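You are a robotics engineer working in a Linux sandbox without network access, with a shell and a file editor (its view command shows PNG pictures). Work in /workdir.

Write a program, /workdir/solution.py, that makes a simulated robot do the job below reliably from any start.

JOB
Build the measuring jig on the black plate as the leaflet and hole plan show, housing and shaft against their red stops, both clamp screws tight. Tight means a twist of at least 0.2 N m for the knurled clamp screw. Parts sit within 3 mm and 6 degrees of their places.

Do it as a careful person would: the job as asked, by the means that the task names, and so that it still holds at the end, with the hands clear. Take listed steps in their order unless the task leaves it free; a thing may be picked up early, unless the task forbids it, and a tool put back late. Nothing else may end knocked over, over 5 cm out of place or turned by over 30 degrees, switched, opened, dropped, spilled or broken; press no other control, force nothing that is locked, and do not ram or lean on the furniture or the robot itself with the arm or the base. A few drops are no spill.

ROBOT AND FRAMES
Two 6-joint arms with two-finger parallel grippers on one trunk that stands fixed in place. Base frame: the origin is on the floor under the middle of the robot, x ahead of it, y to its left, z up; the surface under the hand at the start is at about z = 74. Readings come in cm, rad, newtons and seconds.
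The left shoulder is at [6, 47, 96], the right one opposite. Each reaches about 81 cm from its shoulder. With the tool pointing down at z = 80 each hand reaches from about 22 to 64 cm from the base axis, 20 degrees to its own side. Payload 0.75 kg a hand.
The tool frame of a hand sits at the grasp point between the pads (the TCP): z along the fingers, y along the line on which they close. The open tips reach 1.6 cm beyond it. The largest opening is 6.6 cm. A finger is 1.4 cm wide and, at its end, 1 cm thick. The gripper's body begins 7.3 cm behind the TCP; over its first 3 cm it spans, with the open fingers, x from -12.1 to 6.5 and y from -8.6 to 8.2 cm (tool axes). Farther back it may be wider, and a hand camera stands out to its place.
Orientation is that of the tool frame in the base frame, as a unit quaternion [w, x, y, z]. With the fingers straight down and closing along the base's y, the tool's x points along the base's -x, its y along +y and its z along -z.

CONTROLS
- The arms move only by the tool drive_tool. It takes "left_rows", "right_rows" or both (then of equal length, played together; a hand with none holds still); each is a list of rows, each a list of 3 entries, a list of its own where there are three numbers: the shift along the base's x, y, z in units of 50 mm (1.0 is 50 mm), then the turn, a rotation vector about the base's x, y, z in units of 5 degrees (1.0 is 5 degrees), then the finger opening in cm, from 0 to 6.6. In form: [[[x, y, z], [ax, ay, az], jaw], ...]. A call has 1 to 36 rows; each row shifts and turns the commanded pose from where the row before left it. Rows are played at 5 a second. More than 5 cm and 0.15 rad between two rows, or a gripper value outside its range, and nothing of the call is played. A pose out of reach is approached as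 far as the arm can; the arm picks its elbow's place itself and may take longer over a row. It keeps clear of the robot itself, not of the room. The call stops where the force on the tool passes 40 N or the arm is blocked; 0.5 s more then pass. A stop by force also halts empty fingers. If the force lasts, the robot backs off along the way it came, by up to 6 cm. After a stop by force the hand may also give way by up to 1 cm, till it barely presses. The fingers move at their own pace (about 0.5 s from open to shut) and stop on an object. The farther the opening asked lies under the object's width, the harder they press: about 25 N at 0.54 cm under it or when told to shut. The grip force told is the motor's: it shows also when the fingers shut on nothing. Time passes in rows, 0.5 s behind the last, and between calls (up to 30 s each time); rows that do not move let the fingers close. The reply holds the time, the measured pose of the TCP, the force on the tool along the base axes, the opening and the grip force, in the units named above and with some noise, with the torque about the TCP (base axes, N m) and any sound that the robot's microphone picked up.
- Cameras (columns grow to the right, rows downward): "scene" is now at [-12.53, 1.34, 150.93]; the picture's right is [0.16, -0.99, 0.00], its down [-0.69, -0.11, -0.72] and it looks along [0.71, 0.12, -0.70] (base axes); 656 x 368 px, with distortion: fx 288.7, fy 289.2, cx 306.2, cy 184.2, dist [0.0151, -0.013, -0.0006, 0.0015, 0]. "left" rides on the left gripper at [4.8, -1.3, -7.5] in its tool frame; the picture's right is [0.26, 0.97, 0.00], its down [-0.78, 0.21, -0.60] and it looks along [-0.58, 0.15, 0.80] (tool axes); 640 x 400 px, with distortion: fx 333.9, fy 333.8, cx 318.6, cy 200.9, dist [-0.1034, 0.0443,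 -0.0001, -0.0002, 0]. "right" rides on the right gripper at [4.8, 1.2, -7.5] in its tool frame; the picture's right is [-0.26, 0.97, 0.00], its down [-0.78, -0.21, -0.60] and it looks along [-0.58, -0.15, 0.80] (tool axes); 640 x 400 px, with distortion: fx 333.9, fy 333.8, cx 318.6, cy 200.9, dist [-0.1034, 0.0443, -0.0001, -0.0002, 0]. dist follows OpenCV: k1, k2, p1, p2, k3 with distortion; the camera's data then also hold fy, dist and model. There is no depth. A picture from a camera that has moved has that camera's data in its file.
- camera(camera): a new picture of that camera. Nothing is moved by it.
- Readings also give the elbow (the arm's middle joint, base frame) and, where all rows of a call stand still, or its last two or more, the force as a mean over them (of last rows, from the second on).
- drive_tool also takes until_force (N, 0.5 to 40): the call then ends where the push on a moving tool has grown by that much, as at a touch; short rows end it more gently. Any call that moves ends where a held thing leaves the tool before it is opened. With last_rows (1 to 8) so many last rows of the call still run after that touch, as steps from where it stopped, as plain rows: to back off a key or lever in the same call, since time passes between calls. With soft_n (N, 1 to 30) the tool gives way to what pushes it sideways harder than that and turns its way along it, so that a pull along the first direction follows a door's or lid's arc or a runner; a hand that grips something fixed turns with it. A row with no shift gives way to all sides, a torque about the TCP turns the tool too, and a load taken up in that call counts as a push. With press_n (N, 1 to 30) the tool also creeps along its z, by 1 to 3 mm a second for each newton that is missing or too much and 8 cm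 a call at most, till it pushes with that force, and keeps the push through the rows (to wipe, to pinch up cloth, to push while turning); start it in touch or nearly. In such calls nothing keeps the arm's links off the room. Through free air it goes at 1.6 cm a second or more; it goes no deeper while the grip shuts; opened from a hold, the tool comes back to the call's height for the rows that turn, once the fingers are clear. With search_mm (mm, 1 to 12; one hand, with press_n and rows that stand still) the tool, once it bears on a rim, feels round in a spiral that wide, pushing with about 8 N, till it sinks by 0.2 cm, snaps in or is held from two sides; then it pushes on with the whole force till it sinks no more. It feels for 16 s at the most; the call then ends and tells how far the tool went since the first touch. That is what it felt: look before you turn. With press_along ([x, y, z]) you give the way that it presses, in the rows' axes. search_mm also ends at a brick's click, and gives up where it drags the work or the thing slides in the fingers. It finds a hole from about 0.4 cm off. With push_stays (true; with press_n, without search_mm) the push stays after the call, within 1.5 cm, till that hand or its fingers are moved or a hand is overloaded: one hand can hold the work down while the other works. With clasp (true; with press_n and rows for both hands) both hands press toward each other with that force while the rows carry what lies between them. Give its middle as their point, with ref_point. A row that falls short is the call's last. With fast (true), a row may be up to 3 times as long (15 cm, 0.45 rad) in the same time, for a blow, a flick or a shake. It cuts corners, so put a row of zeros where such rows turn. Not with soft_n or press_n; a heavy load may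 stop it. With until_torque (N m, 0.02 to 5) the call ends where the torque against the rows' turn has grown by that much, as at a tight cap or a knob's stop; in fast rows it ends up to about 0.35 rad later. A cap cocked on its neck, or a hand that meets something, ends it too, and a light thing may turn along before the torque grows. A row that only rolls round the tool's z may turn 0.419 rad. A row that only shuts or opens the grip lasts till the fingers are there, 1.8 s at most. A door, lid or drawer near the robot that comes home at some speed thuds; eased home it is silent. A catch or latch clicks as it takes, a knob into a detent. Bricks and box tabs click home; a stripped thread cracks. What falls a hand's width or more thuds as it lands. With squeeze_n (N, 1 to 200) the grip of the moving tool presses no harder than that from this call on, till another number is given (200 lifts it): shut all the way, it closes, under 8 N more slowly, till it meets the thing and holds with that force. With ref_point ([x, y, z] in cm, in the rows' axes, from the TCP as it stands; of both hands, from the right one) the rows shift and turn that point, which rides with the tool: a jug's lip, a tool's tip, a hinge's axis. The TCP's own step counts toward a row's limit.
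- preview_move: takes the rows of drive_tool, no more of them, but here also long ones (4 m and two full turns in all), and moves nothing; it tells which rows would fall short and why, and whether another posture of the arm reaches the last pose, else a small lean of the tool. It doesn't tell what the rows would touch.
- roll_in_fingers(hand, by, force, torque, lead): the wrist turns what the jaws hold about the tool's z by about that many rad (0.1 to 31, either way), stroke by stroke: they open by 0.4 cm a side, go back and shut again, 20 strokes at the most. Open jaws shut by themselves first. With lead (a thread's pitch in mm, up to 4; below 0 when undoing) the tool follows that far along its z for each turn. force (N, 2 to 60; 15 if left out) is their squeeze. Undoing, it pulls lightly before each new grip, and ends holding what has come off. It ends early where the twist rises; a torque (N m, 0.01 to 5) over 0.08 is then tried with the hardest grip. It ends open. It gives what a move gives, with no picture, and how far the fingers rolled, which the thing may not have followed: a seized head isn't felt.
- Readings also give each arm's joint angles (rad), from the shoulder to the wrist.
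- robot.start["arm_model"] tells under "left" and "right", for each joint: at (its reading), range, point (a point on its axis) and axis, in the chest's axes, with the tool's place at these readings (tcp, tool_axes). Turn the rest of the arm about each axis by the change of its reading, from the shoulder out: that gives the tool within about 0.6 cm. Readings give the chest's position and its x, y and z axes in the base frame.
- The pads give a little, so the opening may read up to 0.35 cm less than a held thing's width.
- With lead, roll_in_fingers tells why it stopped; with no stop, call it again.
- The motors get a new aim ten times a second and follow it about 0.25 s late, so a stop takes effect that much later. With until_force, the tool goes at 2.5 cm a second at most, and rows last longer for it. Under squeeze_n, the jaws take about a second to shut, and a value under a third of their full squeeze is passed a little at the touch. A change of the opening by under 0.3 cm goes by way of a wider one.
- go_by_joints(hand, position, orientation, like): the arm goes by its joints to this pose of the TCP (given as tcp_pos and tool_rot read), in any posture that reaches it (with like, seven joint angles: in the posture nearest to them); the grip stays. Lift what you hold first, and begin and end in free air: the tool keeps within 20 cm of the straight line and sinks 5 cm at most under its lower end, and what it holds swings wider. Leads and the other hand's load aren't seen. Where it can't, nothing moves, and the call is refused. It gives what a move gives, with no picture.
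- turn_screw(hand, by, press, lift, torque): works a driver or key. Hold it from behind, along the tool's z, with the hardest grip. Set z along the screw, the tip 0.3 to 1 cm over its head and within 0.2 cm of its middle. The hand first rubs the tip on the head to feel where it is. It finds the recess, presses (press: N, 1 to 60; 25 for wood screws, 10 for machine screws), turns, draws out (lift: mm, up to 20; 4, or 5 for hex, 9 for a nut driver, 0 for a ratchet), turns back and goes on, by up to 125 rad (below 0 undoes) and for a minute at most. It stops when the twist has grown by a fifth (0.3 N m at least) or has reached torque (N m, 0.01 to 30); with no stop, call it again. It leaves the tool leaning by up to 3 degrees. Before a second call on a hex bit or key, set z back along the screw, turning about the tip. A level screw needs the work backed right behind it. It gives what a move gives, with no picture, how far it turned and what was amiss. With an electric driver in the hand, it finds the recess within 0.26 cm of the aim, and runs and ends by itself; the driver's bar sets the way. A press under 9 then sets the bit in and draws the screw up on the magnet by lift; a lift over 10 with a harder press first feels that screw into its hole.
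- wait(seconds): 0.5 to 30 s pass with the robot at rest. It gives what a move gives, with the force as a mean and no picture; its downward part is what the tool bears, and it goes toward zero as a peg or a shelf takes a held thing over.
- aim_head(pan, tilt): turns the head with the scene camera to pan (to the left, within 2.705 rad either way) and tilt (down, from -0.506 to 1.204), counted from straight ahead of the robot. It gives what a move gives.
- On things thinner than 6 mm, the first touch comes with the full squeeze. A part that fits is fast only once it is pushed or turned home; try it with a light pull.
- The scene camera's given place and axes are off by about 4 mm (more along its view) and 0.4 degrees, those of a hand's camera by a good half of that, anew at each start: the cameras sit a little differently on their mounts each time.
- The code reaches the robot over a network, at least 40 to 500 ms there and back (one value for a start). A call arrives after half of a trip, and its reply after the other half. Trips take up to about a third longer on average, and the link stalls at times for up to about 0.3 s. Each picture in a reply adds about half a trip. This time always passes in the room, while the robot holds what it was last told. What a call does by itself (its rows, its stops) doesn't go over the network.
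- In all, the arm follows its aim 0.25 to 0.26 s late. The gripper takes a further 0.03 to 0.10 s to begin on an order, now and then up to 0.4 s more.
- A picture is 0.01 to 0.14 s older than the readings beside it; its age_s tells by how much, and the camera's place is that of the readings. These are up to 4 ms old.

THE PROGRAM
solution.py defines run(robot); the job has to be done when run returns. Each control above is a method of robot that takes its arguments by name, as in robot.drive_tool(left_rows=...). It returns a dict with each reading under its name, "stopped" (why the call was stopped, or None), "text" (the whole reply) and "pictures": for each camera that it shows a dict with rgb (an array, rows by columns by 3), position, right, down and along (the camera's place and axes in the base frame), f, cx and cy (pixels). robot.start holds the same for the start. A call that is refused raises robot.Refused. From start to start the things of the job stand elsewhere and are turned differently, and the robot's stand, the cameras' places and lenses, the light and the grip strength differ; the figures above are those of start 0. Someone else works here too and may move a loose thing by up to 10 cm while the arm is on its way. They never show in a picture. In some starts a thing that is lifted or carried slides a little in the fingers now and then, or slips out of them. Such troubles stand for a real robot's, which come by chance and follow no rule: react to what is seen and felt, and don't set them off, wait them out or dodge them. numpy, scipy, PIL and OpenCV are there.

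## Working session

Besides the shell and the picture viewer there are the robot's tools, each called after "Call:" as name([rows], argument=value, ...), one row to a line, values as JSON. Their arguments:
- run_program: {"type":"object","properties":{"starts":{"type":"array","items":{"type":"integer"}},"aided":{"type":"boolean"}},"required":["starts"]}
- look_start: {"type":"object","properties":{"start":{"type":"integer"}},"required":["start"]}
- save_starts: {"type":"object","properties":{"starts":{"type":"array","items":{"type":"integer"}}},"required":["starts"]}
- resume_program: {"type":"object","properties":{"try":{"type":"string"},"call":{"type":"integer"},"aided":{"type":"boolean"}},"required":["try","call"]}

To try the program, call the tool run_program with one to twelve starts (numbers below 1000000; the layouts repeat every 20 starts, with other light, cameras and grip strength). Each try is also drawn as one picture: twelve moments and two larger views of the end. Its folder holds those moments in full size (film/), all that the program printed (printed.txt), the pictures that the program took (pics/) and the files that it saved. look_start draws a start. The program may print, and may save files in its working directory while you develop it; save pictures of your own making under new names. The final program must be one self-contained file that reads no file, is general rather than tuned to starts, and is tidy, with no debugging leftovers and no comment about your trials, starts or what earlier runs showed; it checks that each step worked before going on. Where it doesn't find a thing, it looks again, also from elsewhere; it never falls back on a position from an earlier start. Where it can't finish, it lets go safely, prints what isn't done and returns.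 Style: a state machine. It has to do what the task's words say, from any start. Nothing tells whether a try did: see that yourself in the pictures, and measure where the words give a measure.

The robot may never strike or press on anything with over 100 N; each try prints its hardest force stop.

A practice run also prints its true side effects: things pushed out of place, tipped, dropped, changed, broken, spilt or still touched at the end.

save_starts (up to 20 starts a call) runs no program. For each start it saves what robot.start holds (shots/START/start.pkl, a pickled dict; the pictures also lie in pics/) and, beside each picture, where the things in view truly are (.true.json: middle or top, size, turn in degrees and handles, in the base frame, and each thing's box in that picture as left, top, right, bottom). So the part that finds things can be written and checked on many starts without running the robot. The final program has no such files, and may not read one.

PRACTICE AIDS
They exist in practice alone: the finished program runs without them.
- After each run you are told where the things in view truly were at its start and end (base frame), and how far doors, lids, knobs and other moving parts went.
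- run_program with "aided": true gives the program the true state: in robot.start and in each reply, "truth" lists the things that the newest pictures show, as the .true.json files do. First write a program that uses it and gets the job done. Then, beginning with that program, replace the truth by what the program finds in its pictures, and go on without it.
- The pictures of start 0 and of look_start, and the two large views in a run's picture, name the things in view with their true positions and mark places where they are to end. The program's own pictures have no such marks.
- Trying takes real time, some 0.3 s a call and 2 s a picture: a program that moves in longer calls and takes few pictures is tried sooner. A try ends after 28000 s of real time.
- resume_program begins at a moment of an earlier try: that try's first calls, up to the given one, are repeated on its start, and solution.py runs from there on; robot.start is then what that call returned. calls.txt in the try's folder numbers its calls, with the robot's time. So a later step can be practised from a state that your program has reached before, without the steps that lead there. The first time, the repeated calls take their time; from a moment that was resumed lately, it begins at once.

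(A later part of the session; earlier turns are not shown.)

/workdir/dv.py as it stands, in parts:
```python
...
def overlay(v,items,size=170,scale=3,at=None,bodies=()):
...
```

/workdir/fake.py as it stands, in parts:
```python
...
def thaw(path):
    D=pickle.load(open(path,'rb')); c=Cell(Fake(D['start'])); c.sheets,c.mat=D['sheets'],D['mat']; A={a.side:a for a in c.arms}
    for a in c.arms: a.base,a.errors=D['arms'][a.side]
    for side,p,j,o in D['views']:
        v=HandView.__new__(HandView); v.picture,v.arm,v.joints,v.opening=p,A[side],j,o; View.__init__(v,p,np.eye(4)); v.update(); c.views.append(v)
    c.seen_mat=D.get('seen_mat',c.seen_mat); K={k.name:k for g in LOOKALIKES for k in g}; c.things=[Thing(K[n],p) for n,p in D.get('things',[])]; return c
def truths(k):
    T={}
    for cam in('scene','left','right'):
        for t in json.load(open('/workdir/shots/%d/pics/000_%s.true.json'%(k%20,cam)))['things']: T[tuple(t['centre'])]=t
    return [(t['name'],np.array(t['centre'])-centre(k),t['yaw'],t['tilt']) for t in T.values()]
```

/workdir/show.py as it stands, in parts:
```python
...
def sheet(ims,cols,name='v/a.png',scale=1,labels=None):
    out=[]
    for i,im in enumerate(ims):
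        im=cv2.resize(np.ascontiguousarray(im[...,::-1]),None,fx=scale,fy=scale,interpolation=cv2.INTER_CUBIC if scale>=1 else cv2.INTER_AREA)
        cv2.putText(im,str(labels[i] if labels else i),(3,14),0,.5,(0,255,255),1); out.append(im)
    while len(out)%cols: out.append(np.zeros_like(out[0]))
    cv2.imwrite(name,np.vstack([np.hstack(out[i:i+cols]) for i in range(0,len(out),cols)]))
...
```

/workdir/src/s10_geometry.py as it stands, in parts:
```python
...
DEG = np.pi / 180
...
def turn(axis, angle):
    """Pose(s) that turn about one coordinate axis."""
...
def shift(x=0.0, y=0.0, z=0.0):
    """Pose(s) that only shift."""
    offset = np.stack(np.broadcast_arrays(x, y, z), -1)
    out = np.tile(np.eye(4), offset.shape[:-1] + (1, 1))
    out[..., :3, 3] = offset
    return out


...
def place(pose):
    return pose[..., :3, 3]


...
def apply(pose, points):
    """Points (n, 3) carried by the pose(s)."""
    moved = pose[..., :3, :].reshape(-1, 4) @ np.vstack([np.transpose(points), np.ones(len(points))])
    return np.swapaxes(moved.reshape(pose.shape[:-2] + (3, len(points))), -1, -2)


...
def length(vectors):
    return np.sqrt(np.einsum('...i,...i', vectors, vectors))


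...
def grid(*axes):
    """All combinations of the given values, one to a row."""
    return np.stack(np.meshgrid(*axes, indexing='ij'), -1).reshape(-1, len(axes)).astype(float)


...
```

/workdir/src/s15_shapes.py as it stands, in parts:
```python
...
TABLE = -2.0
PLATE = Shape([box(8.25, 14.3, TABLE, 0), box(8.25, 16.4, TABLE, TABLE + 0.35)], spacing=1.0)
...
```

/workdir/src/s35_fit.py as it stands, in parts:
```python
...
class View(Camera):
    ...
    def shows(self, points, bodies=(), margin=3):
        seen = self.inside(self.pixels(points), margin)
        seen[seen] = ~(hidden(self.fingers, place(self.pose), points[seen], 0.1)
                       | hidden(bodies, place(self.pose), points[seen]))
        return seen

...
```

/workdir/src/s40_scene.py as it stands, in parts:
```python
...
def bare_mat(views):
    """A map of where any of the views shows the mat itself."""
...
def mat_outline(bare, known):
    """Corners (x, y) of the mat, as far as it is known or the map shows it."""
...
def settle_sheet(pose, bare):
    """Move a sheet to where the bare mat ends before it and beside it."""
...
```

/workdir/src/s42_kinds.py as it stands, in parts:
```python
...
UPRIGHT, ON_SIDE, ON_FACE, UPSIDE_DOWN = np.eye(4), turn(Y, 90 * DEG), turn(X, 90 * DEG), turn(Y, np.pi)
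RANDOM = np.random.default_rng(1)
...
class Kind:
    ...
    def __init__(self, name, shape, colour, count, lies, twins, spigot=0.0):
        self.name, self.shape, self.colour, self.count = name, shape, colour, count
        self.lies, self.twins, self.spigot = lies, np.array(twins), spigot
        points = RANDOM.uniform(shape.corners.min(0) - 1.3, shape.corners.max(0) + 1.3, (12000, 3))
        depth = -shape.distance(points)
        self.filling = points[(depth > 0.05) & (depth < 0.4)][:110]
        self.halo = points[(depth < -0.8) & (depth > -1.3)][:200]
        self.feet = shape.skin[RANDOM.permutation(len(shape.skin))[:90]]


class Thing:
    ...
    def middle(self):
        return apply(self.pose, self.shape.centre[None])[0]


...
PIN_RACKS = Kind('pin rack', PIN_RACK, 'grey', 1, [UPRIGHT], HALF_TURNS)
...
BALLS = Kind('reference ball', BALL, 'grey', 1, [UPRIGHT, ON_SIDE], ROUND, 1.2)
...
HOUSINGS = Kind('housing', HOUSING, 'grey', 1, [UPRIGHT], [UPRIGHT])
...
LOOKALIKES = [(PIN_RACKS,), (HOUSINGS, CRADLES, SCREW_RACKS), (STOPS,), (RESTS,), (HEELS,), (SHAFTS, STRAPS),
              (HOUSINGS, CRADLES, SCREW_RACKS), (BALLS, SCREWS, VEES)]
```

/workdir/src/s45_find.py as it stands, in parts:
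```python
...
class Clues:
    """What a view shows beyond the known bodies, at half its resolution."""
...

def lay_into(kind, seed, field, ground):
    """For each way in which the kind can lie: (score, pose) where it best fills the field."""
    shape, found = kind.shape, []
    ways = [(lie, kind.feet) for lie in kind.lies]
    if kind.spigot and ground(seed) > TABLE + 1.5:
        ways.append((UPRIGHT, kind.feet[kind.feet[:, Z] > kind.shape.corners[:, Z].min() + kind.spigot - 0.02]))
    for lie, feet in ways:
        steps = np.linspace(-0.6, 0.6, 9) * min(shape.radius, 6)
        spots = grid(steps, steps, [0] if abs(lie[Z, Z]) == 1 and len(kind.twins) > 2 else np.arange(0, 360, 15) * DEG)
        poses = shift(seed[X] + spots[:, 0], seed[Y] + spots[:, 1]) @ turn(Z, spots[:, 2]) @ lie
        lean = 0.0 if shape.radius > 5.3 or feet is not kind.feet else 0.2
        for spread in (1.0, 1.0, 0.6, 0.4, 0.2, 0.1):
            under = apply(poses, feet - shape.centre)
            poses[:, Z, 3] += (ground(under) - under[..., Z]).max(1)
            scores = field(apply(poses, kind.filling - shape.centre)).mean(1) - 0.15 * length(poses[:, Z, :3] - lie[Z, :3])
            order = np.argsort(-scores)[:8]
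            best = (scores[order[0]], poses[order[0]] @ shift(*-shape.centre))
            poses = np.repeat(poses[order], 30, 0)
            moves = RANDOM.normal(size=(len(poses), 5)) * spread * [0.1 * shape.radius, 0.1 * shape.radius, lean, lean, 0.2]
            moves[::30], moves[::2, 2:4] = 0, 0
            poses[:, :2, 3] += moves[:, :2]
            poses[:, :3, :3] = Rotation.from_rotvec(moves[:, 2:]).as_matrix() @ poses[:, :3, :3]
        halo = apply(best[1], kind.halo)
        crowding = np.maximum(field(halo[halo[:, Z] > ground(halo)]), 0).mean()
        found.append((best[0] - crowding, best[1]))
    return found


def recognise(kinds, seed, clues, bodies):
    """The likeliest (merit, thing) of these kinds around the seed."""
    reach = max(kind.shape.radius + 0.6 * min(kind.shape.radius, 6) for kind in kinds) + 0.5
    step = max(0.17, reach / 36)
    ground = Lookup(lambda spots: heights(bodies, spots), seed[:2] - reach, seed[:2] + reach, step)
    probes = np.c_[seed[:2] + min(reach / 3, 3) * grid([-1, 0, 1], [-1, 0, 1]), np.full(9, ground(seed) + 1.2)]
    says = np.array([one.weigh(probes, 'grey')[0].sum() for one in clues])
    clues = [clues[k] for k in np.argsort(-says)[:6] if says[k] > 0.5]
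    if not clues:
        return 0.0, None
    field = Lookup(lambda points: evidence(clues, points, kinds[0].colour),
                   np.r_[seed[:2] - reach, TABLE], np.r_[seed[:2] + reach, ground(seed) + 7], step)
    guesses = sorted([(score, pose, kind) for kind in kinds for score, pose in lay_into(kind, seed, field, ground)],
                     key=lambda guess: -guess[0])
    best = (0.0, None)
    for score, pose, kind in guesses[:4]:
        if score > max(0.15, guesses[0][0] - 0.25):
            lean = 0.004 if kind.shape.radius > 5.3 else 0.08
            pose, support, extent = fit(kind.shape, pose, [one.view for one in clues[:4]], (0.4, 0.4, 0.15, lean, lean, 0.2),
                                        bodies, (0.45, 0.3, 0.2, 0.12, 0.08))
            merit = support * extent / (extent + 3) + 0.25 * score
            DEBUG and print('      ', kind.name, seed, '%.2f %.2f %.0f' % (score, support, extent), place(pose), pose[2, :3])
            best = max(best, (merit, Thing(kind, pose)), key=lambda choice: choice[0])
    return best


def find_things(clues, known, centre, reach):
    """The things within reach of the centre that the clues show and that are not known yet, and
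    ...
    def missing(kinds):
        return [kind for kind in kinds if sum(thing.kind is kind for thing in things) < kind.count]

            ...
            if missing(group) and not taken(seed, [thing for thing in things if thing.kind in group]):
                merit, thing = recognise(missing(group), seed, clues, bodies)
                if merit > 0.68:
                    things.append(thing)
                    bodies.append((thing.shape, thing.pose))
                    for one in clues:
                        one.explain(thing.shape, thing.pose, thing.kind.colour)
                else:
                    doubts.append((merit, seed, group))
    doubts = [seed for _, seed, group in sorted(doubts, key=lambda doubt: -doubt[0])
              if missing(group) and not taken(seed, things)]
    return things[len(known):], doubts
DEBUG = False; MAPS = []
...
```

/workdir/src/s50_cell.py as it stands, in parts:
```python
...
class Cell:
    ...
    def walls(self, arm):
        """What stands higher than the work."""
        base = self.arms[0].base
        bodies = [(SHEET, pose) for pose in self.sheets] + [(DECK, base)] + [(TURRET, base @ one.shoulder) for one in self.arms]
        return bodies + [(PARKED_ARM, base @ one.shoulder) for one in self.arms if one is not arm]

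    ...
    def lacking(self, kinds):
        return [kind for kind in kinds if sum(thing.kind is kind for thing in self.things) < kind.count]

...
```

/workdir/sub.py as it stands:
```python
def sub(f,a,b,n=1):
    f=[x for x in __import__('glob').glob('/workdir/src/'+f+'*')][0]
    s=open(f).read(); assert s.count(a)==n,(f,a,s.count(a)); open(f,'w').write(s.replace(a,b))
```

Call:
run_program(starts=[0,1,3,7,10,11,12,18], aided=true)

```text
start 0: the program ran to its end; ended at 143 s after 73 calls; force stops 0; side effects: none; picture: runs/013_start0/film.png
truly, at the start (base frame, cm): blue rest post middle [29.5, 18.0, 75.6], turned -150.0 degrees; blue rest post middle [34.1, 18.3, 75.6], turned 170.0 degrees; blue rest post middle [32.1, 22.2, 75.6], turned 133.0 degrees; red stop pin middle [37.6, 35.0, 77.7], turned -90.0 degrees; red stop pin middle [43.2, 29.6, 77.7], turned -82.0 degrees; red stop pin middle [48.8, 40.4, 77.7], turned -74.0 degrees; red stop pin middle [54.4, 35.0, 77.7], turned -66.0 degrees; green heel post middle [34.0, 3.1, 76.5], turned -118.0 degrees; green heel post middle [40.2, 22.7, 76.5], turned 110.0 degrees; steel vee block middle [55.0, 50.3, 76.1], turned 138.0 degrees; steel vee block middle [62.9, 25.6, 76.1], turned -178.0 degrees; white reference ball middle [31.1, 12.5, 77.3], turned -119.0 degrees; aluminium bearing housing middle [40.8, -23.1, 75.4], turned -153.0 degrees; brass shaft middle [49.9, -38.1, 75.2], turned -57.0 degrees; yellow clamp strap middle [33.0, -35.6, 74.5], turned -77.0 degrees; yellow clamp strap middle [52.5, -14.1, 74.5], turned 19.0 degrees
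truly, at the end (base frame, cm): blue rest post middle [29.5, 18.0, 75.6], turned -150.0 degrees; blue rest post middle [34.1, 18.3, 75.6], turned 170.0 degrees; blue rest post middle [32.1, 22.2, 75.6], turned 133.0 degrees; red stop pin middle [37.6, 35.0, 77.7], turned -90.0 degrees; red stop pin middle [43.2, 29.6, 77.7], turned -82.0 degrees; red stop pin middle [48.8, 40.4, 77.7], turned -74.0 degrees; red stop pin middle [54.4, 35.0, 77.7], turned -66.0 degrees; green heel post middle [34.0, 3.1, 76.5], turned -118.0 degrees; green heel post middle [40.2, 22.7, 76.5], turned 110.0 degrees; steel vee block middle [55.0, 50.3, 76.1], turned 138.0 degrees; steel vee block middle [62.9, 25.6, 76.1], turned -178.0 degrees; white reference ball middle [31.1, 12.5, 77.3], turned -119.0 degrees; aluminium bearing housing middle [40.8, -23.1, 75.4], turned -153.0 degrees; brass shaft middle [49.9, -38.1, 75.2], turned -57.0 degrees; yellow clamp strap middle [33.0, -35.6, 74.5], turned -77.0 degrees; yellow clamp strap middle [52.5, -14.1, 74.5], turned 19.0 degrees
21 20 cpu 31

start 1: the program ran to its end; ended at 139 s after 72 calls; force stops 0; side effects: none; picture: runs/013_start1/film.png
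truly, at the start (base frame, cm): blue rest post middle [60.6, 19.9, 75.6], turned 148.0 degrees; blue rest post middle [59.6, 26.8, 75.6], turned -171.0 degrees; blue rest post middle [31.5, 16.8, 75.6], turned -78.0 degrees; red stop pin middle [37.6, 35.0, 77.7], turned -90.0 degrees; red stop pin middle [43.2, 29.6, 77.7], turned -82.0 degrees; red stop pin middle [48.8, 40.4, 77.7], turned -74.0 degrees; red stop pin middle [54.4, 35.0, 77.7], turned -66.0 degrees; green heel post middle [28.6, 23.7, 76.5], turned -26.0 degrees; green heel post middle [34.8, 49.9, 76.5], turned 123.0 degrees; steel vee block middle [32.1, 13.0, 76.1], turned 17.0 degrees; steel vee block middle [58.4, 2.5, 75.4], turned -145.0 degrees; white reference ball middle [31.8, 39.7, 77.3], turned -37.0 degrees; aluminium bearing housing middle [33.8, -19.3, 75.4], turned -73.0 degrees; brass shaft middle [38.0, -34.5, 75.2], turned 119.0 degrees; yellow clamp strap middle [32.6, 5.9, 74.5], turned 140.0 degrees; yellow clamp strap middle [59.2, 7.9, 74.5], turned -117.0 degrees
truly, at the end (base frame, cm): blue rest post middle [60.6, 19.9, 75.6], turned 148.0 degrees; blue rest post middle [59.6, 26.8, 75.6], turned -171.0 degrees; blue rest post middle [31.5, 16.8, 75.6], turned -78.0 degrees; red stop pin middle [37.6, 35.0, 77.7], turned -90.0 degrees; red stop pin middle [43.2, 29.6, 77.7], turned -82.0 degrees; red stop pin middle [48.8, 40.4, 77.7], turned -74.0 degrees; red stop pin middle [54.4, 35.0, 77.7], turned -66.0 degrees; green heel post middle [28.6, 23.7, 76.5], turned -26.0 degrees; green heel post middle [34.8, 49.9, 76.5], turned 123.0 degrees; steel vee block middle [32.1, 13.0, 76.1], turned 17.0 degrees; steel vee block middle [58.4, 2.5, 75.4], turned -145.0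 degrees; white reference ball middle [31.8, 39.7, 77.3], turned -37.0 degrees; aluminium bearing housing middle [33.8, -19.3, 75.4], turned -73.0 degrees; brass shaft middle [38.0, -34.5, 75.2], turned 119.0 degrees; yellow clamp strap middle [32.6, 5.9, 74.5], turned 140.0 degrees; yellow clamp strap middle [59.2, 7.9, 74.5], turned -117.0 degrees
21 20 cpu 32

start 3: the program ran to its end; ended at 154 s after 74 calls; force stops 0; side effects: none; picture: runs/013_start3/film.png
truly, at the start (base frame, cm): blue rest post middle [40.8, 19.2, 74.9], turned -68.0 degrees; blue rest post middle [61.4, 22.9, 75.6], turned 103.0 degrees; blue rest post middle [43.4, 17.8, 75.6], turned 47.0 degrees; red stop pin middle [32.6, 30.0, 77.7], turned -90.0 degrees; red stop pin middle [38.2, 24.6, 77.7], turned -82.0 degrees; red stop pin middle [43.8, 35.4, 77.7], turned -74.0 degrees; red stop pin middle [49.4, 30.0, 77.7], turned -66.0 degrees; green heel post middle [26.7, 10.1, 76.5], turned -14.0 degrees; green heel post middle [56.2, 43.7, 76.5], turned -92.0 degrees; steel vee block middle [53.3, 15.3, 76.1], turned -57.0 degrees; steel vee block middle [56.7, 8.9, 76.1], turned -43.0 degrees; white reference ball middle [24.2, 4.6, 77.3], turned 77.0 degrees; aluminium bearing housing middle [36.5, -25.2, 75.4], turned -87.0 degrees; brass shaft middle [37.2, -42.7, 75.3], turned -164.0 degrees; yellow clamp strap middle [25.0, -17.8, 74.5], turned -77.0 degrees; yellow clamp strap middle [60.7, -3.5, 74.5], turned -62.0 degrees
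truly, at the end (base frame, cm): blue rest post middle [40.8, 19.2, 74.9], turned -68.0 degrees; blue rest post middle [61.4, 22.9, 75.6], turned 103.0 degrees; blue rest post middle [43.4, 17.8, 75.6], turned 47.0 degrees; red stop pin middle [32.6, 30.0, 77.7], turned -90.0 degrees; red stop pin middle [38.2, 24.6, 77.7], turned -82.0 degrees; red stop pin middle [43.8, 35.4, 77.7], turned -74.0 degrees; red stop pin middle [49.4, 30.0, 77.7], turned -66.0 degrees; green heel post middle [26.7, 10.1, 76.5], turned -14.0 degrees; green heel post middle [56.2, 43.7, 76.5], turned -92.0 degrees; steel vee block middle [53.3, 15.3, 76.1], turned -57.0 degrees; steel vee block middle [56.7, 8.9, 76.1], turned -43.0 degrees; white reference ball middle [24.2, 4.6, 77.3], turned 77.0 degrees; aluminium bearing housing middle [36.5, -25.2, 75.4], turned -87.0 degrees; brass shaft middle [37.2, -42.7, 75.3], turned -164.0 degrees; yellow clamp strap middle [25.0, -17.8, 74.5], turned -77.0 degrees; yellow clamp strap middle [60.7, -3.5, 74.5], turned -62.0 degrees
21 20 cpu 32

start 7: the program ran to its end; ended at 274 s after 100 calls; force stops 0; side effects: none; picture: runs/013_start7/film.png
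truly, at the start (base frame, cm): blue rest post middle [53.6, 25.6, 74.9], turned 175.0 degrees; blue rest post middle [61.2, 12.2, 75.6], turned 6.0 degrees; blue rest post middle [29.1, 33.7, 75.6], turned 55.0 degrees; red stop pin middle [37.6, 35.0, 77.7], turned -90.0 degrees; red stop pin middle [43.2, 29.6, 77.7], turned -82.0 degrees; red stop pin middle [48.8, 40.4, 77.7], turned -74.0 degrees; red stop pin middle [54.4, 35.0, 77.7], turned -66.0 degrees; green heel post middle [29.5, 40.2, 76.5], turned -117.0 degrees; green heel post middle [29.2, 23.1, 76.5], turned -158.0 degrees; steel vee block middle [64.6, 20.7, 76.1], turned -63.0 degrees; steel vee block middle [59.9, 38.9, 74.7], turned -83.0 degrees; white reference ball middle [60.7, 2.1, 77.3], turned -71.0 degrees; aluminium bearing housing middle [33.9, -30.2, 75.4], turned -80.0 degrees; brass shaft middle [42.2, -45.1, 75.2], turned 172.0 degrees; yellow clamp strap middle [34.2, -15.2, 74.5], turned 46.0 degrees; yellow clamp strap middle [63.5, -7.0, 74.5], turned 56.0 degrees
truly, at the end (base frame, cm): blue rest post middle [53.6, 25.6, 74.9], turned 175.0 degrees; blue rest post middle [61.2, 12.2, 75.6], turned 6.0 degrees; blue rest post middle [29.1, 33.7, 75.6], turned 55.0 degrees; red stop pin middle [37.6, 35.0, 77.7], turned -90.0 degrees; red stop pin middle [43.2, 29.6, 77.7], turned -82.0 degrees; red stop pin middle [48.8, 40.4, 77.7], turned -74.0 degrees; red stop pin middle [54.4, 35.0, 77.7], turned -66.0 degrees; green heel post middle [29.5, 40.2, 76.5], turned -117.0 degrees; green heel post middle [29.2, 23.1, 76.5], turned -158.0 degrees; steel vee block middle [64.6, 20.7, 76.1], turned -63.0 degrees; steel vee block middle [59.9, 38.9, 74.7], turned -83.0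 degrees; white reference ball middle [60.7, 2.1, 77.3], turned -71.0 degrees; aluminium bearing housing middle [33.9, -30.2, 75.4], turned -80.0 degrees; brass shaft middle [42.2, -45.1, 75.2], turned 172.0 degrees; yellow clamp strap middle [34.2, -15.2, 74.5], turned 46.0 degrees; yellow clamp strap middle [63.5, -7.0, 74.5], turned 56.0 degrees
not found: clamp screw
20 26 cpu 45

start 10: the program ran to its end; ended at 177 s after 73 calls; force stops 0; side effects: none; picture: runs/013_start10/film.png
truly, at the start (base frame, cm): blue rest post middle [39.3, 2.9, 75.6], turned 46.0 degrees; blue rest post middle [43.2, 3.5, 75.6], turned 103.0 degrees; blue rest post middle [38.4, 16.9, 75.6], turned -147.0 degrees; red stop pin middle [47.6, 30.0, 77.7], turned -90.0 degrees; red stop pin middle [53.2, 24.6, 77.7], turned -82.0 degrees; red stop pin middle [58.8, 35.4, 77.7], turned -74.0 degrees; red stop pin middle [64.4, 30.0, 77.7], turned -66.0 degrees; green heel post middle [46.6, -6.3, 76.5], turned -159.0 degrees; green heel post middle [41.8, 12.2, 76.5], turned -101.0 degrees; steel vee block middle [68.7, 12.4, 76.1], turned -98.0 degrees; steel vee block middle [68.2, 28.5, 76.1], turned 33.0 degrees; white reference ball middle [52.4, 20.0, 74.9], turned -89.0 degrees; aluminium bearing housing middle [45.5, -29.9, 75.4], turned 43.0 degrees; brass shaft middle [63.1, -50.5, 75.2], turned -74.0 degrees; yellow clamp strap middle [42.3, -12.5, 74.5], turned 88.0 degrees; yellow clamp strap middle [43.8, -43.7, 74.5], turned 40.0 degrees
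truly, at the end (base frame, cm): blue rest post middle [39.3, 2.9, 75.6], turned 46.0 degrees; blue rest post middle [43.2, 3.5, 75.6], turned 103.0 degrees; blue rest post middle [38.4, 16.9, 75.6], turned -147.0 degrees; red stop pin middle [47.6, 30.0, 77.7], turned -90.0 degrees; red stop pin middle [53.2, 24.6, 77.7], turned -82.0 degrees; red stop pin middle [58.8, 35.4, 77.7], turned -74.0 degrees; red stop pin middle [64.4, 30.0, 77.7], turned -66.0 degrees; green heel post middle [46.6, -6.3, 76.5], turned -159.0 degrees; green heel post middle [41.8, 12.2, 76.5], turned -101.0 degrees; steel vee block middle [68.7, 12.4, 76.1], turned -98.0 degrees; steel vee block middle [68.2, 28.5, 76.1], turned 33.0 degrees; white reference ball middle [52.4, 20.0, 74.9], turned -89.0 degrees; aluminium bearing housing middle [45.5, -29.9, 75.4], turned 43.0 degrees; brass shaft middle [63.1, -50.5, 75.2], turned -74.0 degrees; yellow clamp strap middle [42.3, -12.5, 74.5], turned 88.0 degrees; yellow clamp strap middle [43.8, -43.7, 74.5], turned 40.0 degrees
21 20 cpu 31

start 11: the program ran to its end; ended at 180 s after 75 calls; force stops 0; side effects: none; picture: runs/013_start11/film.png
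truly, at the start (base frame, cm): blue rest post middle [54.4, 36.3, 75.6], turned -65.0 degrees; blue rest post middle [58.9, 45.2, 75.6], turned 167.0 degrees; blue rest post middle [24.4, 58.3, 75.6], turned -69.0 degrees; red stop pin middle [32.6, 50.0, 77.7], turned -90.0 degrees; red stop pin middle [38.2, 44.6, 77.7], turned -82.0 degrees; red stop pin middle [43.8, 55.4, 77.7], turned -74.0 degrees; red stop pin middle [49.4, 50.0, 77.7], turned -66.0 degrees; green heel post middle [50.1, 29.9, 76.5], turned 31.0 degrees; green heel post middle [29.1, 20.9, 76.5], turned -7.0 degrees; steel vee block middle [28.9, 53.1, 76.1], turned -59.0 degrees; steel vee block middle [56.3, 23.7, 76.1], turned 79.0 degrees; white reference ball middle [24.1, 30.3, 77.3], turned 69.0 degrees; aluminium bearing housing middle [32.5, -11.4, 75.4], turned -2.0 degrees; brass shaft middle [51.1, -24.9, 75.2], turned -81.0 degrees; yellow clamp strap middle [25.3, -0.7, 74.5], turned -71.0 degrees; yellow clamp strap middle [43.9, -3.7, 74.5], turned -20.0 degrees
truly, at the end (base frame, cm): blue rest post middle [54.4, 36.3, 75.6], turned -65.0 degrees; blue rest post middle [58.9, 45.2, 75.6], turned 167.0 degrees; blue rest post middle [24.4, 58.3, 75.6], turned -69.0 degrees; red stop pin middle [32.6, 50.0, 77.7], turned -90.0 degrees; red stop pin middle [38.2, 44.6, 77.7], turned -82.0 degrees; red stop pin middle [43.8, 55.4, 77.7], turned -74.0 degrees; red stop pin middle [49.4, 50.0, 77.7], turned -66.0 degrees; green heel post middle [50.1, 29.9, 76.5], turned 31.0 degrees; green heel post middle [29.1, 20.9, 76.5], turned -7.0 degrees; steel vee block middle [28.9, 53.1, 76.1], turned -59.0 degrees; steel vee block middle [56.3, 23.7, 76.1], turned 79.0 degrees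; white reference ball middle [24.1, 30.3, 77.3], turned 69.0 degrees; aluminium bearing housing middle [32.5, -11.4, 75.4], turned -2.0 degrees; brass shaft middle [51.1, -24.9, 75.2], turned -81.0 degrees; yellow clamp strap middle [25.3, -0.7, 74.5], turned -71.0 degrees; yellow clamp strap middle [43.9, -3.7, 74.5], turned -20.0 degrees
21 20 cpu 32

start 12: the program ran to its end; ended at 230 s after 95 calls; force stops 0; side effects: none; picture: runs/013_start12/film.png
truly, at the start (base frame, cm): blue rest post middle [55.7, 24.8, 75.6], turned 150.0 degrees; blue rest post middle [66.8, 15.0, 75.6], turned 59.0 degrees; blue rest post middle [57.6, 10.8, 74.9], turned 94.0 degrees; red stop pin middle [37.6, 35.0, 77.7], turned -90.0 degrees; red stop pin middle [43.2, 29.6, 77.7], turned -82.0 degrees; red stop pin middle [48.8, 40.4, 77.7], turned -74.0 degrees; red stop pin middle [54.4, 35.0, 77.7], turned -66.0 degrees; green heel post middle [32.0, 0.8, 76.5], turned 88.0 degrees; green heel post middle [35.1, 22.1, 76.5], turned 42.0 degrees; steel vee block middle [42.9, 24.0, 74.9], turned 14.0 degrees; steel vee block middle [59.8, 6.5, 76.1], turned 15.0 degrees; white reference ball middle [60.0, 24.7, 77.3], turned 122.0 degrees; aluminium bearing housing middle [33.5, -31.1, 75.4], turned 115.0 degrees; brass shaft middle [45.5, -42.4, 75.2], turned -68.0 degrees; yellow clamp strap middle [58.4, -34.6, 74.5], turned 7.0 degrees; yellow clamp strap middle [64.4, -21.1, 74.5], turned -112.0 degrees
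truly, at the end (base frame, cm): blue rest post middle [55.7, 24.8, 75.6], turned 150.0 degrees; blue rest post middle [66.8, 15.0, 75.6], turned 59.0 degrees; blue rest post middle [57.6, 10.8, 74.9], turned 94.0 degrees; red stop pin middle [37.6, 35.0, 77.7], turned -90.0 degrees; red stop pin middle [43.2, 29.6, 77.7], turned -82.0 degrees; red stop pin middle [48.8, 40.4, 77.7], turned -74.0 degrees; red stop pin middle [54.4, 35.0, 77.7], turned -66.0 degrees; green heel post middle [32.0, 0.8, 76.5], turned 88.0 degrees; green heel post middle [35.1, 22.1, 76.5], turned 42.0 degrees; steel vee block middle [42.9, 24.0, 74.9], turned 14.0 degrees; steel vee block middle [59.8, 6.5, 76.1], turned 15.0 degrees; white reference ball middle [60.0, 24.7, 77.3], turned 122.0 degrees; aluminium bearing housing middle [33.5, -31.1, 75.4], turned 115.0 degrees; brass shaft middle [45.5, -42.4, 75.2], turned -68.0 degrees; yellow clamp strap middle [58.4, -34.6, 74.5], turned 7.0 degrees; yellow clamp strap middle [64.4, -21.1, 74.5], turned -112.0 degrees
not found: clamp screw
20 26 cpu 47

start 18: the program ran to its end; ended at 237 s after 97 calls; force stops 0; side effects: none; picture: runs/013_start18/film.png
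truly, at the start (base frame, cm): blue rest post middle [60.4, 29.4, 74.9], turned 92.0 degrees; blue rest post middle [51.6, 25.6, 75.3], turned -125.0 degrees; blue rest post middle [63.0, 18.1, 75.6], turned -120.0 degrees; red stop pin middle [37.6, 35.0, 77.7], turned -90.0 degrees; red stop pin middle [43.2, 29.6, 77.7], turned -82.0 degrees; red stop pin middle [48.8, 40.4, 77.7], turned -74.0 degrees; red stop pin middle [54.4, 35.0, 77.7], turned -66.0 degrees; green heel post middle [62.0, 8.9, 76.5], turned 114.0 degrees; green heel post middle [36.2, 23.0, 76.5], turned 66.0 degrees; steel vee block middle [47.2, 24.8, 75.6], turned 91.0 degrees; steel vee block middle [64.2, 45.4, 76.1], turned -22.0 degrees; white reference ball middle [31.8, 14.3, 77.3], turned -49.0 degrees; aluminium bearing housing middle [32.4, -22.2, 75.4], turned 100.0 degrees; brass shaft middle [52.7, -40.5, 75.2], turned 111.0 degrees; yellow clamp strap middle [31.9, -9.0, 74.5], turned 22.0 degrees; yellow clamp strap middle [44.7, -28.1, 74.5], turned 19.0 degrees
truly, at the end (base frame, cm): blue rest post middle [60.4, 29.4, 74.9], turned 92.0 degrees; blue rest post middle [51.6, 25.6, 75.3], turned -125.0 degrees; blue rest post middle [63.0, 18.1, 75.6], turned -120.0 degrees; red stop pin middle [37.6, 35.0, 77.7], turned -90.0 degrees; red stop pin middle [43.2, 29.6, 77.7], turned -82.0 degrees; red stop pin middle [48.8, 40.4, 77.7], turned -74.0 degrees; red stop pin middle [54.4, 35.0, 77.7], turned -66.0 degrees; green heel post middle [62.0, 8.9, 76.5], turned 114.0 degrees; green heel post middle [36.2, 23.0, 76.5], turned 66.0 degrees; steel vee block middle [47.2, 24.8, 75.6], turned 91.0 degrees; steel vee block middle [64.2, 45.4, 76.1], turned -22.0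 degrees; white reference ball middle [31.8, 14.3, 77.3], turned -49.0 degrees; aluminium bearing housing middle [32.4, -22.2, 75.4], turned 100.0 degrees; brass shaft middle [52.7, -40.5, 75.2], turned 111.0 degrees; yellow clamp strap middle [31.9, -9.0, 74.5], turned 22.0 degrees; yellow clamp strap middle [44.7, -28.1, 74.5], turned 19.0 degrees
21 26 cpu 49
```

```bash
cd /workdir && tail -n 5 runs/013*/log.txt | cut -c1-170
```

```text
==> runs/013_start0/log.txt <==
cpu 12.167431128 1 1
search 0 20 [] []

==> runs/013_start1/log.txt <==
cpu 12.677376735 1 1
search 0 20 [] []

==> runs/013_start10/log.txt <==
cpu 13.733026686 1 1
search 0 20 [] []

==> runs/013_start11/log.txt <==
cpu 12.985899062 1 1
search 0 20 [] []

==> runs/013_start12/log.txt <==
cpu 12.660441428 1 1
search 0 20 ['clamp screw'] [[-19.0, -53.0], [7.0, -62.0], [22.0, 2.0], [-8.0, 35.0]]
search 1 23 ['clamp screw'] [[16.0, 2.0], [-19.0, -53.0], [22.0, 2.0], [-8.0, 35.0]]
search 2 26 ['clamp screw'] [[-19.0, -53.0], [22.0, 2.0]]

==> runs/013_start18/log.txt <==
cpu 12.731288114 1 1
search 0 20 ['pin rack', 'vee block'] [[19.0, 40.0], [0.0, 30.0], [9.0, 23.0], [1.0, 21.0]]
search 1 23 ['vee block'] [[1.0, 19.0], [-19.0, 30.0], [9.0, 8.0], [7.0, -3.0]]
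search 2 26 [] []

==> runs/013_start3/log.txt <==
cpu 12.49855897 1 1
search 0 20 [] []

==> runs/013_start7/log.txt <==
cpu 13.275724046999999 1 1
search 0 20 ['clamp screw'] [[14.0, -24.0], [-17.0, 20.0], [-15.0, -16.0], [-17.0, -47.0]]
search 1 23 ['clamp screw'] [[14.0, -24.0], [-17.0, -47.0]]
search 2 26 ['clamp screw'] [[14.0, -25.0]]
```

```bash
cd /workdir && for k in 0 1 3 7 10 11 12 18; do d=runs/013_start$k; echo $k $(stat -c %y $(ls $d/pics/* | head -1) $d/cell.pkl $d/film.png | cut -c12-19) $(stat -c %w $d $d/log.txt | cut -c12-19); done
cat > t.py <<'E'
from fake import *
import dv
ims=[]
for k,at in((7,[14,-24,0]),(12,[16,2,0]),(18,[1,20,0])):
    c=thaw('runs/013_start%d/cell.pkl'%k); at=np.array(at,float)
    print(k,[(t.kind.name,t.middle().round().tolist()) for t in c.things if 'screw' in t.kind.name or length(t.middle()-at)<8])
    V=sorted([v for v in c.views if v.shows(at[None]).all()],key=lambda v:length(place(v.pose)-at))[:5]
    ims+=[overlay(v,[(t.shape,t.pose) for t in c.things if length(t.middle()-at)<14],size=240,scale=1.5,at=at) for v in (V*5)[:5]]
sheet(ims,5,'v/a.png',1)
E
python3 t.py
```

```text
0 00:00:00 10:32:53 00:00:00 10:28:08 10:30:37
1 00:00:00 10:32:55 00:00:00 10:28:07 10:30:40
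3 00:00:00 10:33:55 00:00:00 10:29:02 10:31:24
7 00:00:00 10:36:38 00:00:00 10:29:02 10:31:44
10 00:00:00 10:33:35 00:00:00 10:28:08 10:31:07
11 00:00:00 10:34:26 00:00:00 10:29:01 10:31:40
12 00:00:00 10:35:04 00:00:00 10:28:09 10:30:46
18 00:00:00 10:36:03 00:00:00 10:29:03 10:31:35
7 [('screw rack', [11.0, -26.0, -0.0]), ('clamp screw', [14.0, -35.0, -1.0])]
12 [('screw rack', [12.0, -26.0, -0.0]), ('rest post', [13.0, 6.0, -1.0]), ('clamp screw', [3.0, -24.0, -1.0]), ('vee block', [14.0, 1.0, 0.0])]
18 [('screw rack', [11.0, -26.0, -0.0]), ('stop pin', [-3.0, 25.0, 1.0]), ('rest post', [6.0, 21.0, -1.0]), ('clamp screw', [16.0, -20.0, -1.0]), ('clamp screw', [1.0, -25.0, -1.0]), ('vee block', [1.0, 19.0, -0.0])]
```

View /workdir/v/a.png

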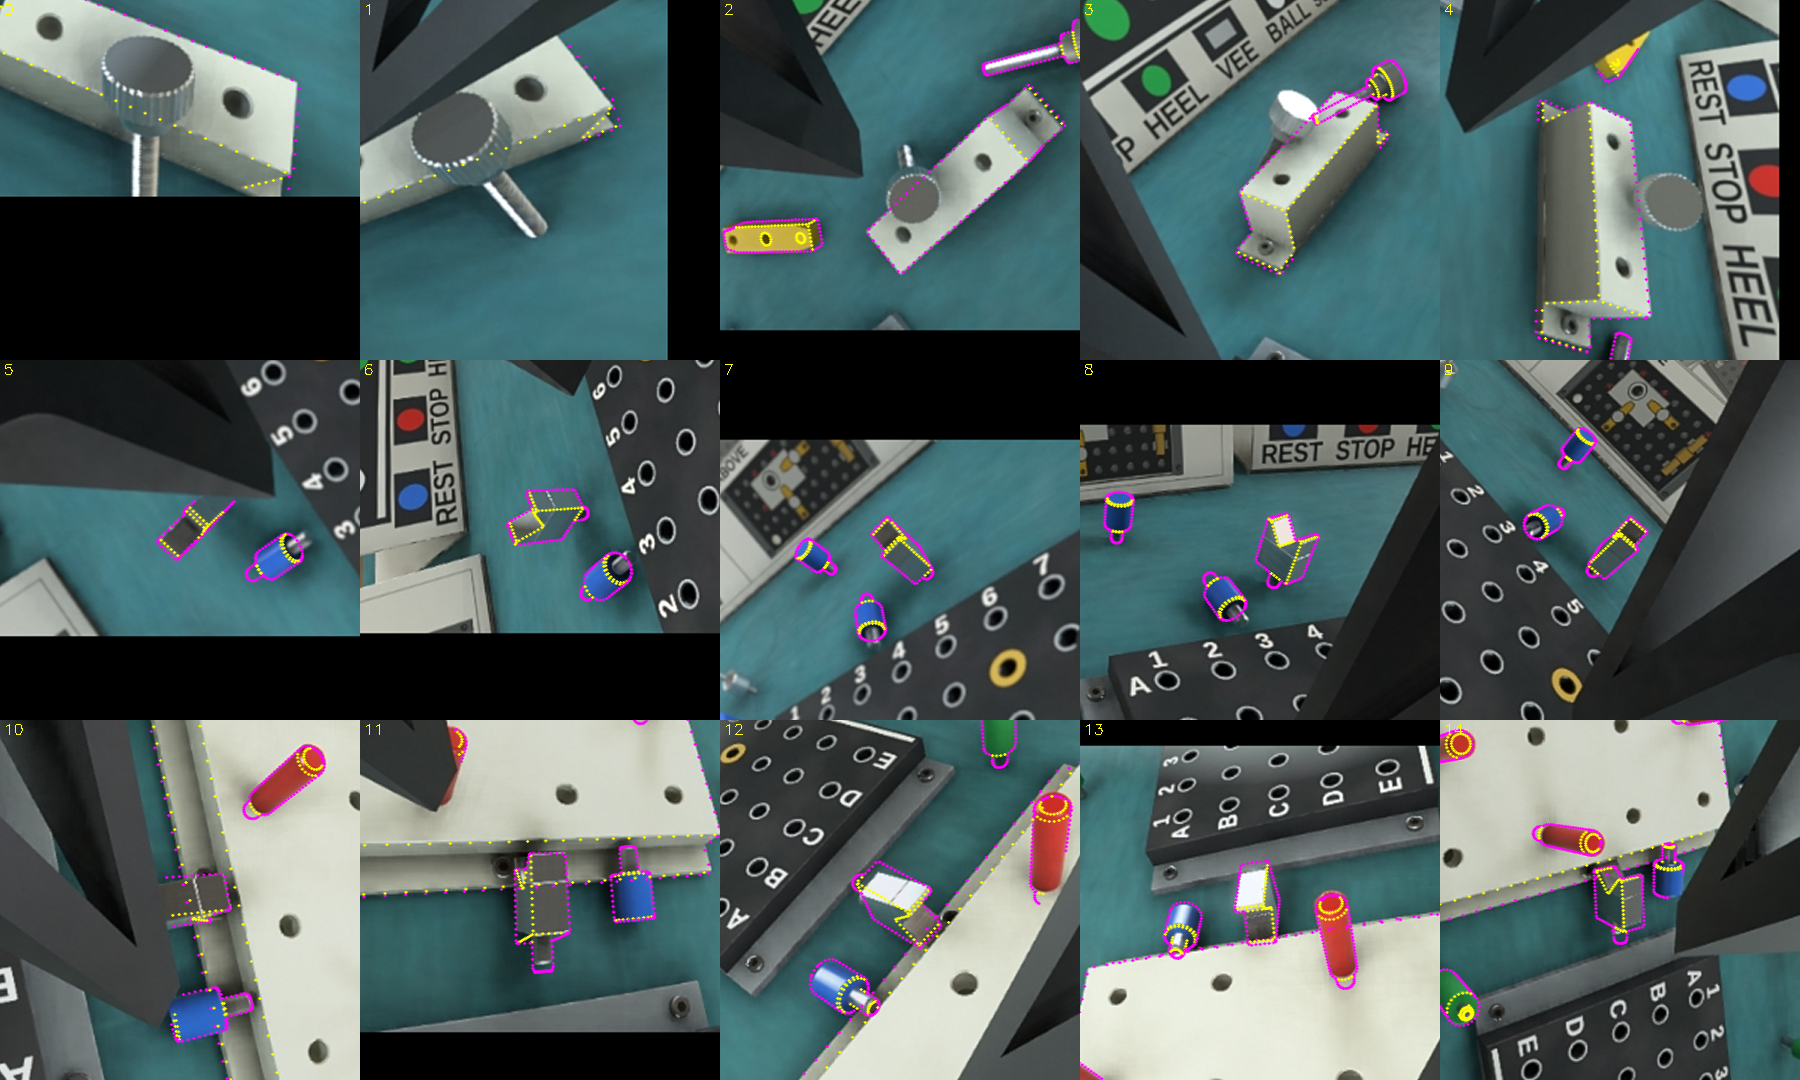

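```bash
cd /workdir && python3 - <<'E'
from sub import sub
s=open('src/s45_find.py').read()
a=s.index('def lay_into'); b=s.index('def recognise')
s=s[:a]+'''def lay_into(kind, seed, field, ground):
    """For each way in which the kind can lie, and either end first: (score, pose) where it best
    fills the field."""
    shape, small = kind.shape, kind.shape.radius < 5.3

    def rank(poses, feet, lie):
        under = apply(poses, feet - shape.centre)
        poses[:, Z, 3] += (ground(under) - under[..., Z]).max(1)
        scores = field(apply(poses, kind.filling - shape.centre)).mean(1)
        scores -= 0.1 if lie is None else 0.15 * length(poses[:, Z, :3] - lie[Z, :3])
        return poses[np.argsort(-scores)], scores.max()

    def improve(poses, feet, lie):
        lean = 0.2 * (small and feet is kind.feet)
        for spread in (1.0, 1.0, 0.6, 0.4, 0.2):
            poses = np.repeat(poses[:8], 24, 0)
            moves = RANDOM.normal(size=(len(poses), 5)) * spread * [0.1 * shape.radius, 0.1 * shape.radius, lean, lean, 0.2]
            moves[::24], moves[::2, 2:4] = 0, 0
            poses[:, :2, 3] += moves[:, :2]
            poses[:, :3, :3] = Rotation.from_rotvec(moves[:, 2:]).as_matrix() @ poses[:, :3, :3]
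            poses, score = rank(poses, feet, lie)
        pose = poses[0] @ shift(*-shape.centre)
        halo = apply(pose, kind.halo)
        return score - np.maximum(field(halo[halo[:, Z] > ground(halo)]), 0).mean(), pose

    ways, found = [(lie, kind.feet) for lie in kind.lies], []
    if kind.spigot and ground(seed) > TABLE + 1.5:
        ways.append((UPRIGHT, kind.feet[kind.feet[:, Z] > shape.corners[:, Z].min() + kind.spigot - 0.02]))
    if small and ground.values.max() > TABLE + 1:
        ways.append((None, kind.feet))
    for lie, feet in ways:
        steps = np.linspace(-0.6, 0.6, 7) * min(shape.radius, 6)
        is_round = lie is not None and abs(lie[Z, Z]) == 1 and len(kind.twins) > 2
        spots = grid(steps, steps, [0] if is_round else np.arange(0, 360, 15 if lie is not None else 6) * DEG)
        leaning = turn(Y, RANDOM.uniform(0.2, 2.6, len(spots))) @ turn(Z, RANDOM.integers(0, 2, len(spots)) * np.pi / 2)
        poses = shift(seed[X] + spots[:, 0], seed[Y] + spots[:, 1]) @ turn(Z, spots[:, 2]) @ (leaning if lie is None else lie)
        poses = rank(poses, feet, lie)[0]
        found.append(improve(poses, feet, lie))
        facing = poses[:, :3, kind.long_axis] @ poses[0, :3, kind.long_axis]
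        if lie is not None and kind.count > 1 or kind in (BALLS, HOUSINGS):
            found += [improve(poses[facing < 0], feet, lie)] if (facing < 0).any() else []
    return found


'''+s[b:]
open('src/s45_find.py','w').write(s)
sub('s45',"        if lie is not None and kind.count > 1 or kind in (BALLS, HOUSINGS):\n            found += [improve(poses[facing < 0], feet, lie)] if (facing < 0).any() else []\n",
"        if (facing < 0).any():\n            found.append(improve(poses[facing < 0], feet, lie))\n")
sub('s42',"        self.feet =","        self.long_axis = np.ptp(shape.corners, axis=0).argmax()\n        self.feet =")
sub('s45','guesses[:4]','guesses[:5]')
sub('s45','''                    doubts.append((merit, seed, group))
''','''                    doubts.append((merit, seed, group))
        if missing([PIN_RACKS]):
            break
''')
E
cat > t.py <<'E'
from fake import *
import dv
dv.DEBUG=len(sys.argv)>3
for k in map(int,sys.argv[1].split(',')):
    c=thaw(glob.glob('runs/01[23]_start%d/cell.pkl'%k)[0]); V=c.views[:int(sys.argv[2])]; t=time.process_time()
    b=bare_mat(V); c.sheets=[settle_sheet(s,b) for s in c.sheets]; m=mat_outline(b,PLATE.corners[:,:2])
    T,D=find_things([Clues(v,m,c.walls(v.arm)) for v in V],[],np.zeros(2),np.array([45,75.])); c.things=T
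    tr=truths(k); bad=[]
    for th in T:
        if th.kind.count==1 and th.kind.name.split()[-1] in('rack','cradle') : continue
        if 'screw' in th.kind.name: bad.append('screw%s %.0f'%(th.middle()[:2].round(),np.arccos(th.pose[2,2])/DEG)); continue
        n,p,y,tl=min(tr,key=lambda t:length(t[1]-th.middle()))
        if length(p-th.middle())>.3 or th.kind.name not in n: bad.append((th.kind.name,n,th.middle()-p))
        if 'strap' in n and abs((np.arctan2(th.pose[1,0],th.pose[0,0])/DEG-y+180)%360-180)>5: bad.append(('yaw',np.arctan2(th.pose[1,0],th.pose[0,0])/DEG,y))
    print(k,len(T),'cpu %.0f'%(time.process_time()-t),[x.name for x in c.lacking([k for g in LOOKALIKES for k in g])],bad,np.array(D[:3]).round().tolist())
    pickle.dump((c.sheets,[(th.kind.name,th.pose) for th in T]),open('things%d.pkl'%k,'wb'))
E
export OPENBLAS_NUM_THREADS=1; python3 t.py 7,12,0,1,3,10 20 > a.txt & python3 t.py 18,11,2,6,16,17 22; wait; cat a.txt;  python3 t.py 18 20 d | grep "pin rack"
```

```text
18 21 cpu 16 [] [('rest post', 'blue rest post', array([ 0.09,  0.14, -0.34])), 'screw[ 16. -20.] 80', 'screw[  1. -25.] 80'] []
11 21 cpu 18 [] [('rest post', 'blue rest post', array([0.14, 0.26, 0.08])), 'screw[ 12. -37.] 82', 'screw[ 16. -18.] 82'] []
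2 20 cpu 21 ['vee block'] [('stop pin', 'red stop pin', array([ 0.13,  0.3 , -0.22])), 'screw[ 13. -34.] 85', 'screw[  3. -31.] 81'] [[11.0, 18.0], [7.0, -0.0], [7.0, -9.0]]
6 20 cpu 19 ['vee block'] [('yaw', np.float64(-41.11274131129743), 138.0), 'screw[ 16. -36.] 82', 'screw[  3. -25.] 82'] [[-17.0, 20.0], [7.0, 13.0]]
16 21 cpu 19 [] [('yaw', np.float64(-47.9028280901594), 131.0), ('yaw', np.float64(49.240899464681256), -131.0), 'screw[  8. -32.] 80', 'screw[17. -9.] 82'] []
17 21 cpu 17 [] [('yaw', np.float64(76.14940052556945), -105.0), 'screw[  1. -21.] 82', 'screw[  8. -30.] 81'] []
7 0 cpu 3 ['pin rack', 'housing', 'cradle', 'screw rack', 'stop pin', 'rest post', 'heel post', 'shaft', 'strap', 'housing', 'cradle', 'screw rack', 'reference ball', 'clamp screw', 'vee block'] [] [[0.0, 30.0], [-12.0, -35.0], [12.0, -26.0]]
12 20 cpu 16 ['clamp screw'] ['screw[  3. -24.] 81'] [[-19.0, -53.0], [7.0, -62.0], [22.0, 2.0]]
0 21 cpu 16 [] [('yaw', np.float64(102.79021023110606), -77.0), 'screw[ 18. -32.] 82', 'screw[ -3. -18.] 82'] []
1 21 cpu 19 [] ['screw[  4. -23.] 80', 'screw[  4. -32.] 81'] []
3 21 cpu 18 [] ['screw[ 15. -15.] 82', 'screw[  6. -24.] 81'] []
10 21 cpu 18 [] ['screw[  3. -26.] 82', 'screw[ 15. -28.] 82'] []
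       pin rack [ 0. 30.] 0.51 0.79 298 [-0.02 30.09 -2.2 ] [-0.   -0.01  1.  ]
       pin rack [ 0. 30.] 0.44 0.34 312 [-0.04 31.23 -2.05] [-0.01 -0.    1.  ]
```

```bash
cd /workdir && export OPENBLAS_NUM_THREADS=1; python3 t.py 6 22 d | grep "strap\|shaft\|\[-1[67].* \(19\|20\)" | cut -c6-100 > a.txt &  python3 t.py 2 22 d | grep "\[1[01].* 1[78]\." | cut -c6-100; wait; cat a.txt;  python3 t.py 7 20 d | grep "pin rack"| cut -c6-100
```

```text
  vee block [11.4 18. ] 0.73 0.56 52 [12.44 18.24 -1.34] [-0.02  1.    0.03]
  vee block [11.4 18. ] 0.72 0.32 53 [11.17 17.11 -1.14] [-0.03  1.   -0.07]
  vee block [11.4 18. ] 0.68 0.48 52 [12.2  17.78 -1.2 ] [0.1  0.87 0.47]
  clamp screw [11.4 18. ] 0.66 0.30 44 [11.28 18.26 -1.02] [-0.99  0.    0.11]
  vee block [11.4 18. ] 0.65 0.40 48 [11.08 17.04 -0.79] [ 0.07  0.94 -0.33]
  strap [13.2 -6.6] 0.85 0.69 75 [13.91 -6.96 -2.1 ] [-0.01  0.03  1.  ]
  strap [13.2 -6.6] 0.85 0.86 78 [13.9  -6.97 -2.09] [ 0.01 -0.03  1.  ]
  strap [13.2 -6.6] 0.81 0.50 74 [13.85 -6.74 -1.14] [-0.03  1.    0.02]
  strap [13.2 -6.6] 0.81 0.51 74 [13.84 -6.74 -1.14] [-0.03  1.    0.02]
  strap [13.2 -6.6] 0.80 0.64 73 [14.01 -6.79 -0.65] [ 0.01  0.58 -0.81]
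  strap [ -0.6 -37.2] 0.75 0.39 91 [  0.37 -35.14  -0.77] [-0.02  1.    0.08]
  shaft [ -0.6 -37.2] 0.74 0.76 93 [ -0.5  -36.24  -0.41] [-0.98 -0.15 -0.15]
  strap [ -0.6 -37.2] 0.74 0.35 86 [ -0.91 -35.32  -0.67] [-0.07  1.   -0.03]
  strap [ -0.6 -37.2] 0.72 0.44 86 [ -0.7  -35.12  -0.82] [-0.19  0.72  0.67]
  shaft [ -0.6 -37.2] 0.72 0.77 93 [ -0.51 -36.24  -0.4 ] [-0.97  0.17  0.16]
  strap [  7.2 -48.6] 0.85 0.46 73 [  6.52 -48.67  -1.22] [0.04 0.99 0.09]
  strap [  7.2 -48.6] 0.84 0.46 73 [  6.51 -48.67  -1.24] [0.05 0.99 0.1 ]
  strap [  7.2 -48.6] 0.80 0.70 67 [  7.06 -48.83  -2.01] [ 0.   -0.03  1.  ]
  strap [  7.2 -48.6] 0.80 0.70 67 [  7.06 -48.83  -2.01] [ 0.   -0.03  1.  ]
  vee block [-16.8  20.4] 0.40 0.36 34 [-16.14  19.79  -0.78] [ 0.03 -0.03  1.  ]
  vee block [-16.8  20.4] 0.34 0.35 36 [-16.66  20.38   1.02] [ 0.01 -0.01 -1.  ]
  vee block [-16.8  20.4] 0.31 0.20 34 [-15.71  19.52  -0.01] [-0.95  0.3  -0.09]
  vee block [-16.8  20.4] 0.29 0.30 35 [-16.45  20.81  -0.53] [0.02 0.51 0.86]
  vee block [-16.8  20.4] 0.27 0.21 32 [-16.12  20.65   0.91] [-0.74  0.31 -0.59]
cpu 17 ['vee block'] [('yaw', np.float64(-108.901049186211), 71.0), 'screw[ 16. -36.] 82', 'scr
  pin rack [ 0. 30.] 0.42 0.31 265 [-0.16 30.16 -1.97] [-0.   -0.01  1.  ]
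  pin rack [ 0. 30.] 0.42 0.29 269 [-0.03 30.29 -2.13] [ 0.   -0.01  1.  ]
pu 3 ['pin rack', 'housing', 'cradle', 'screw rack', 'stop pin', 'rest post', 'heel post', 'sha
```

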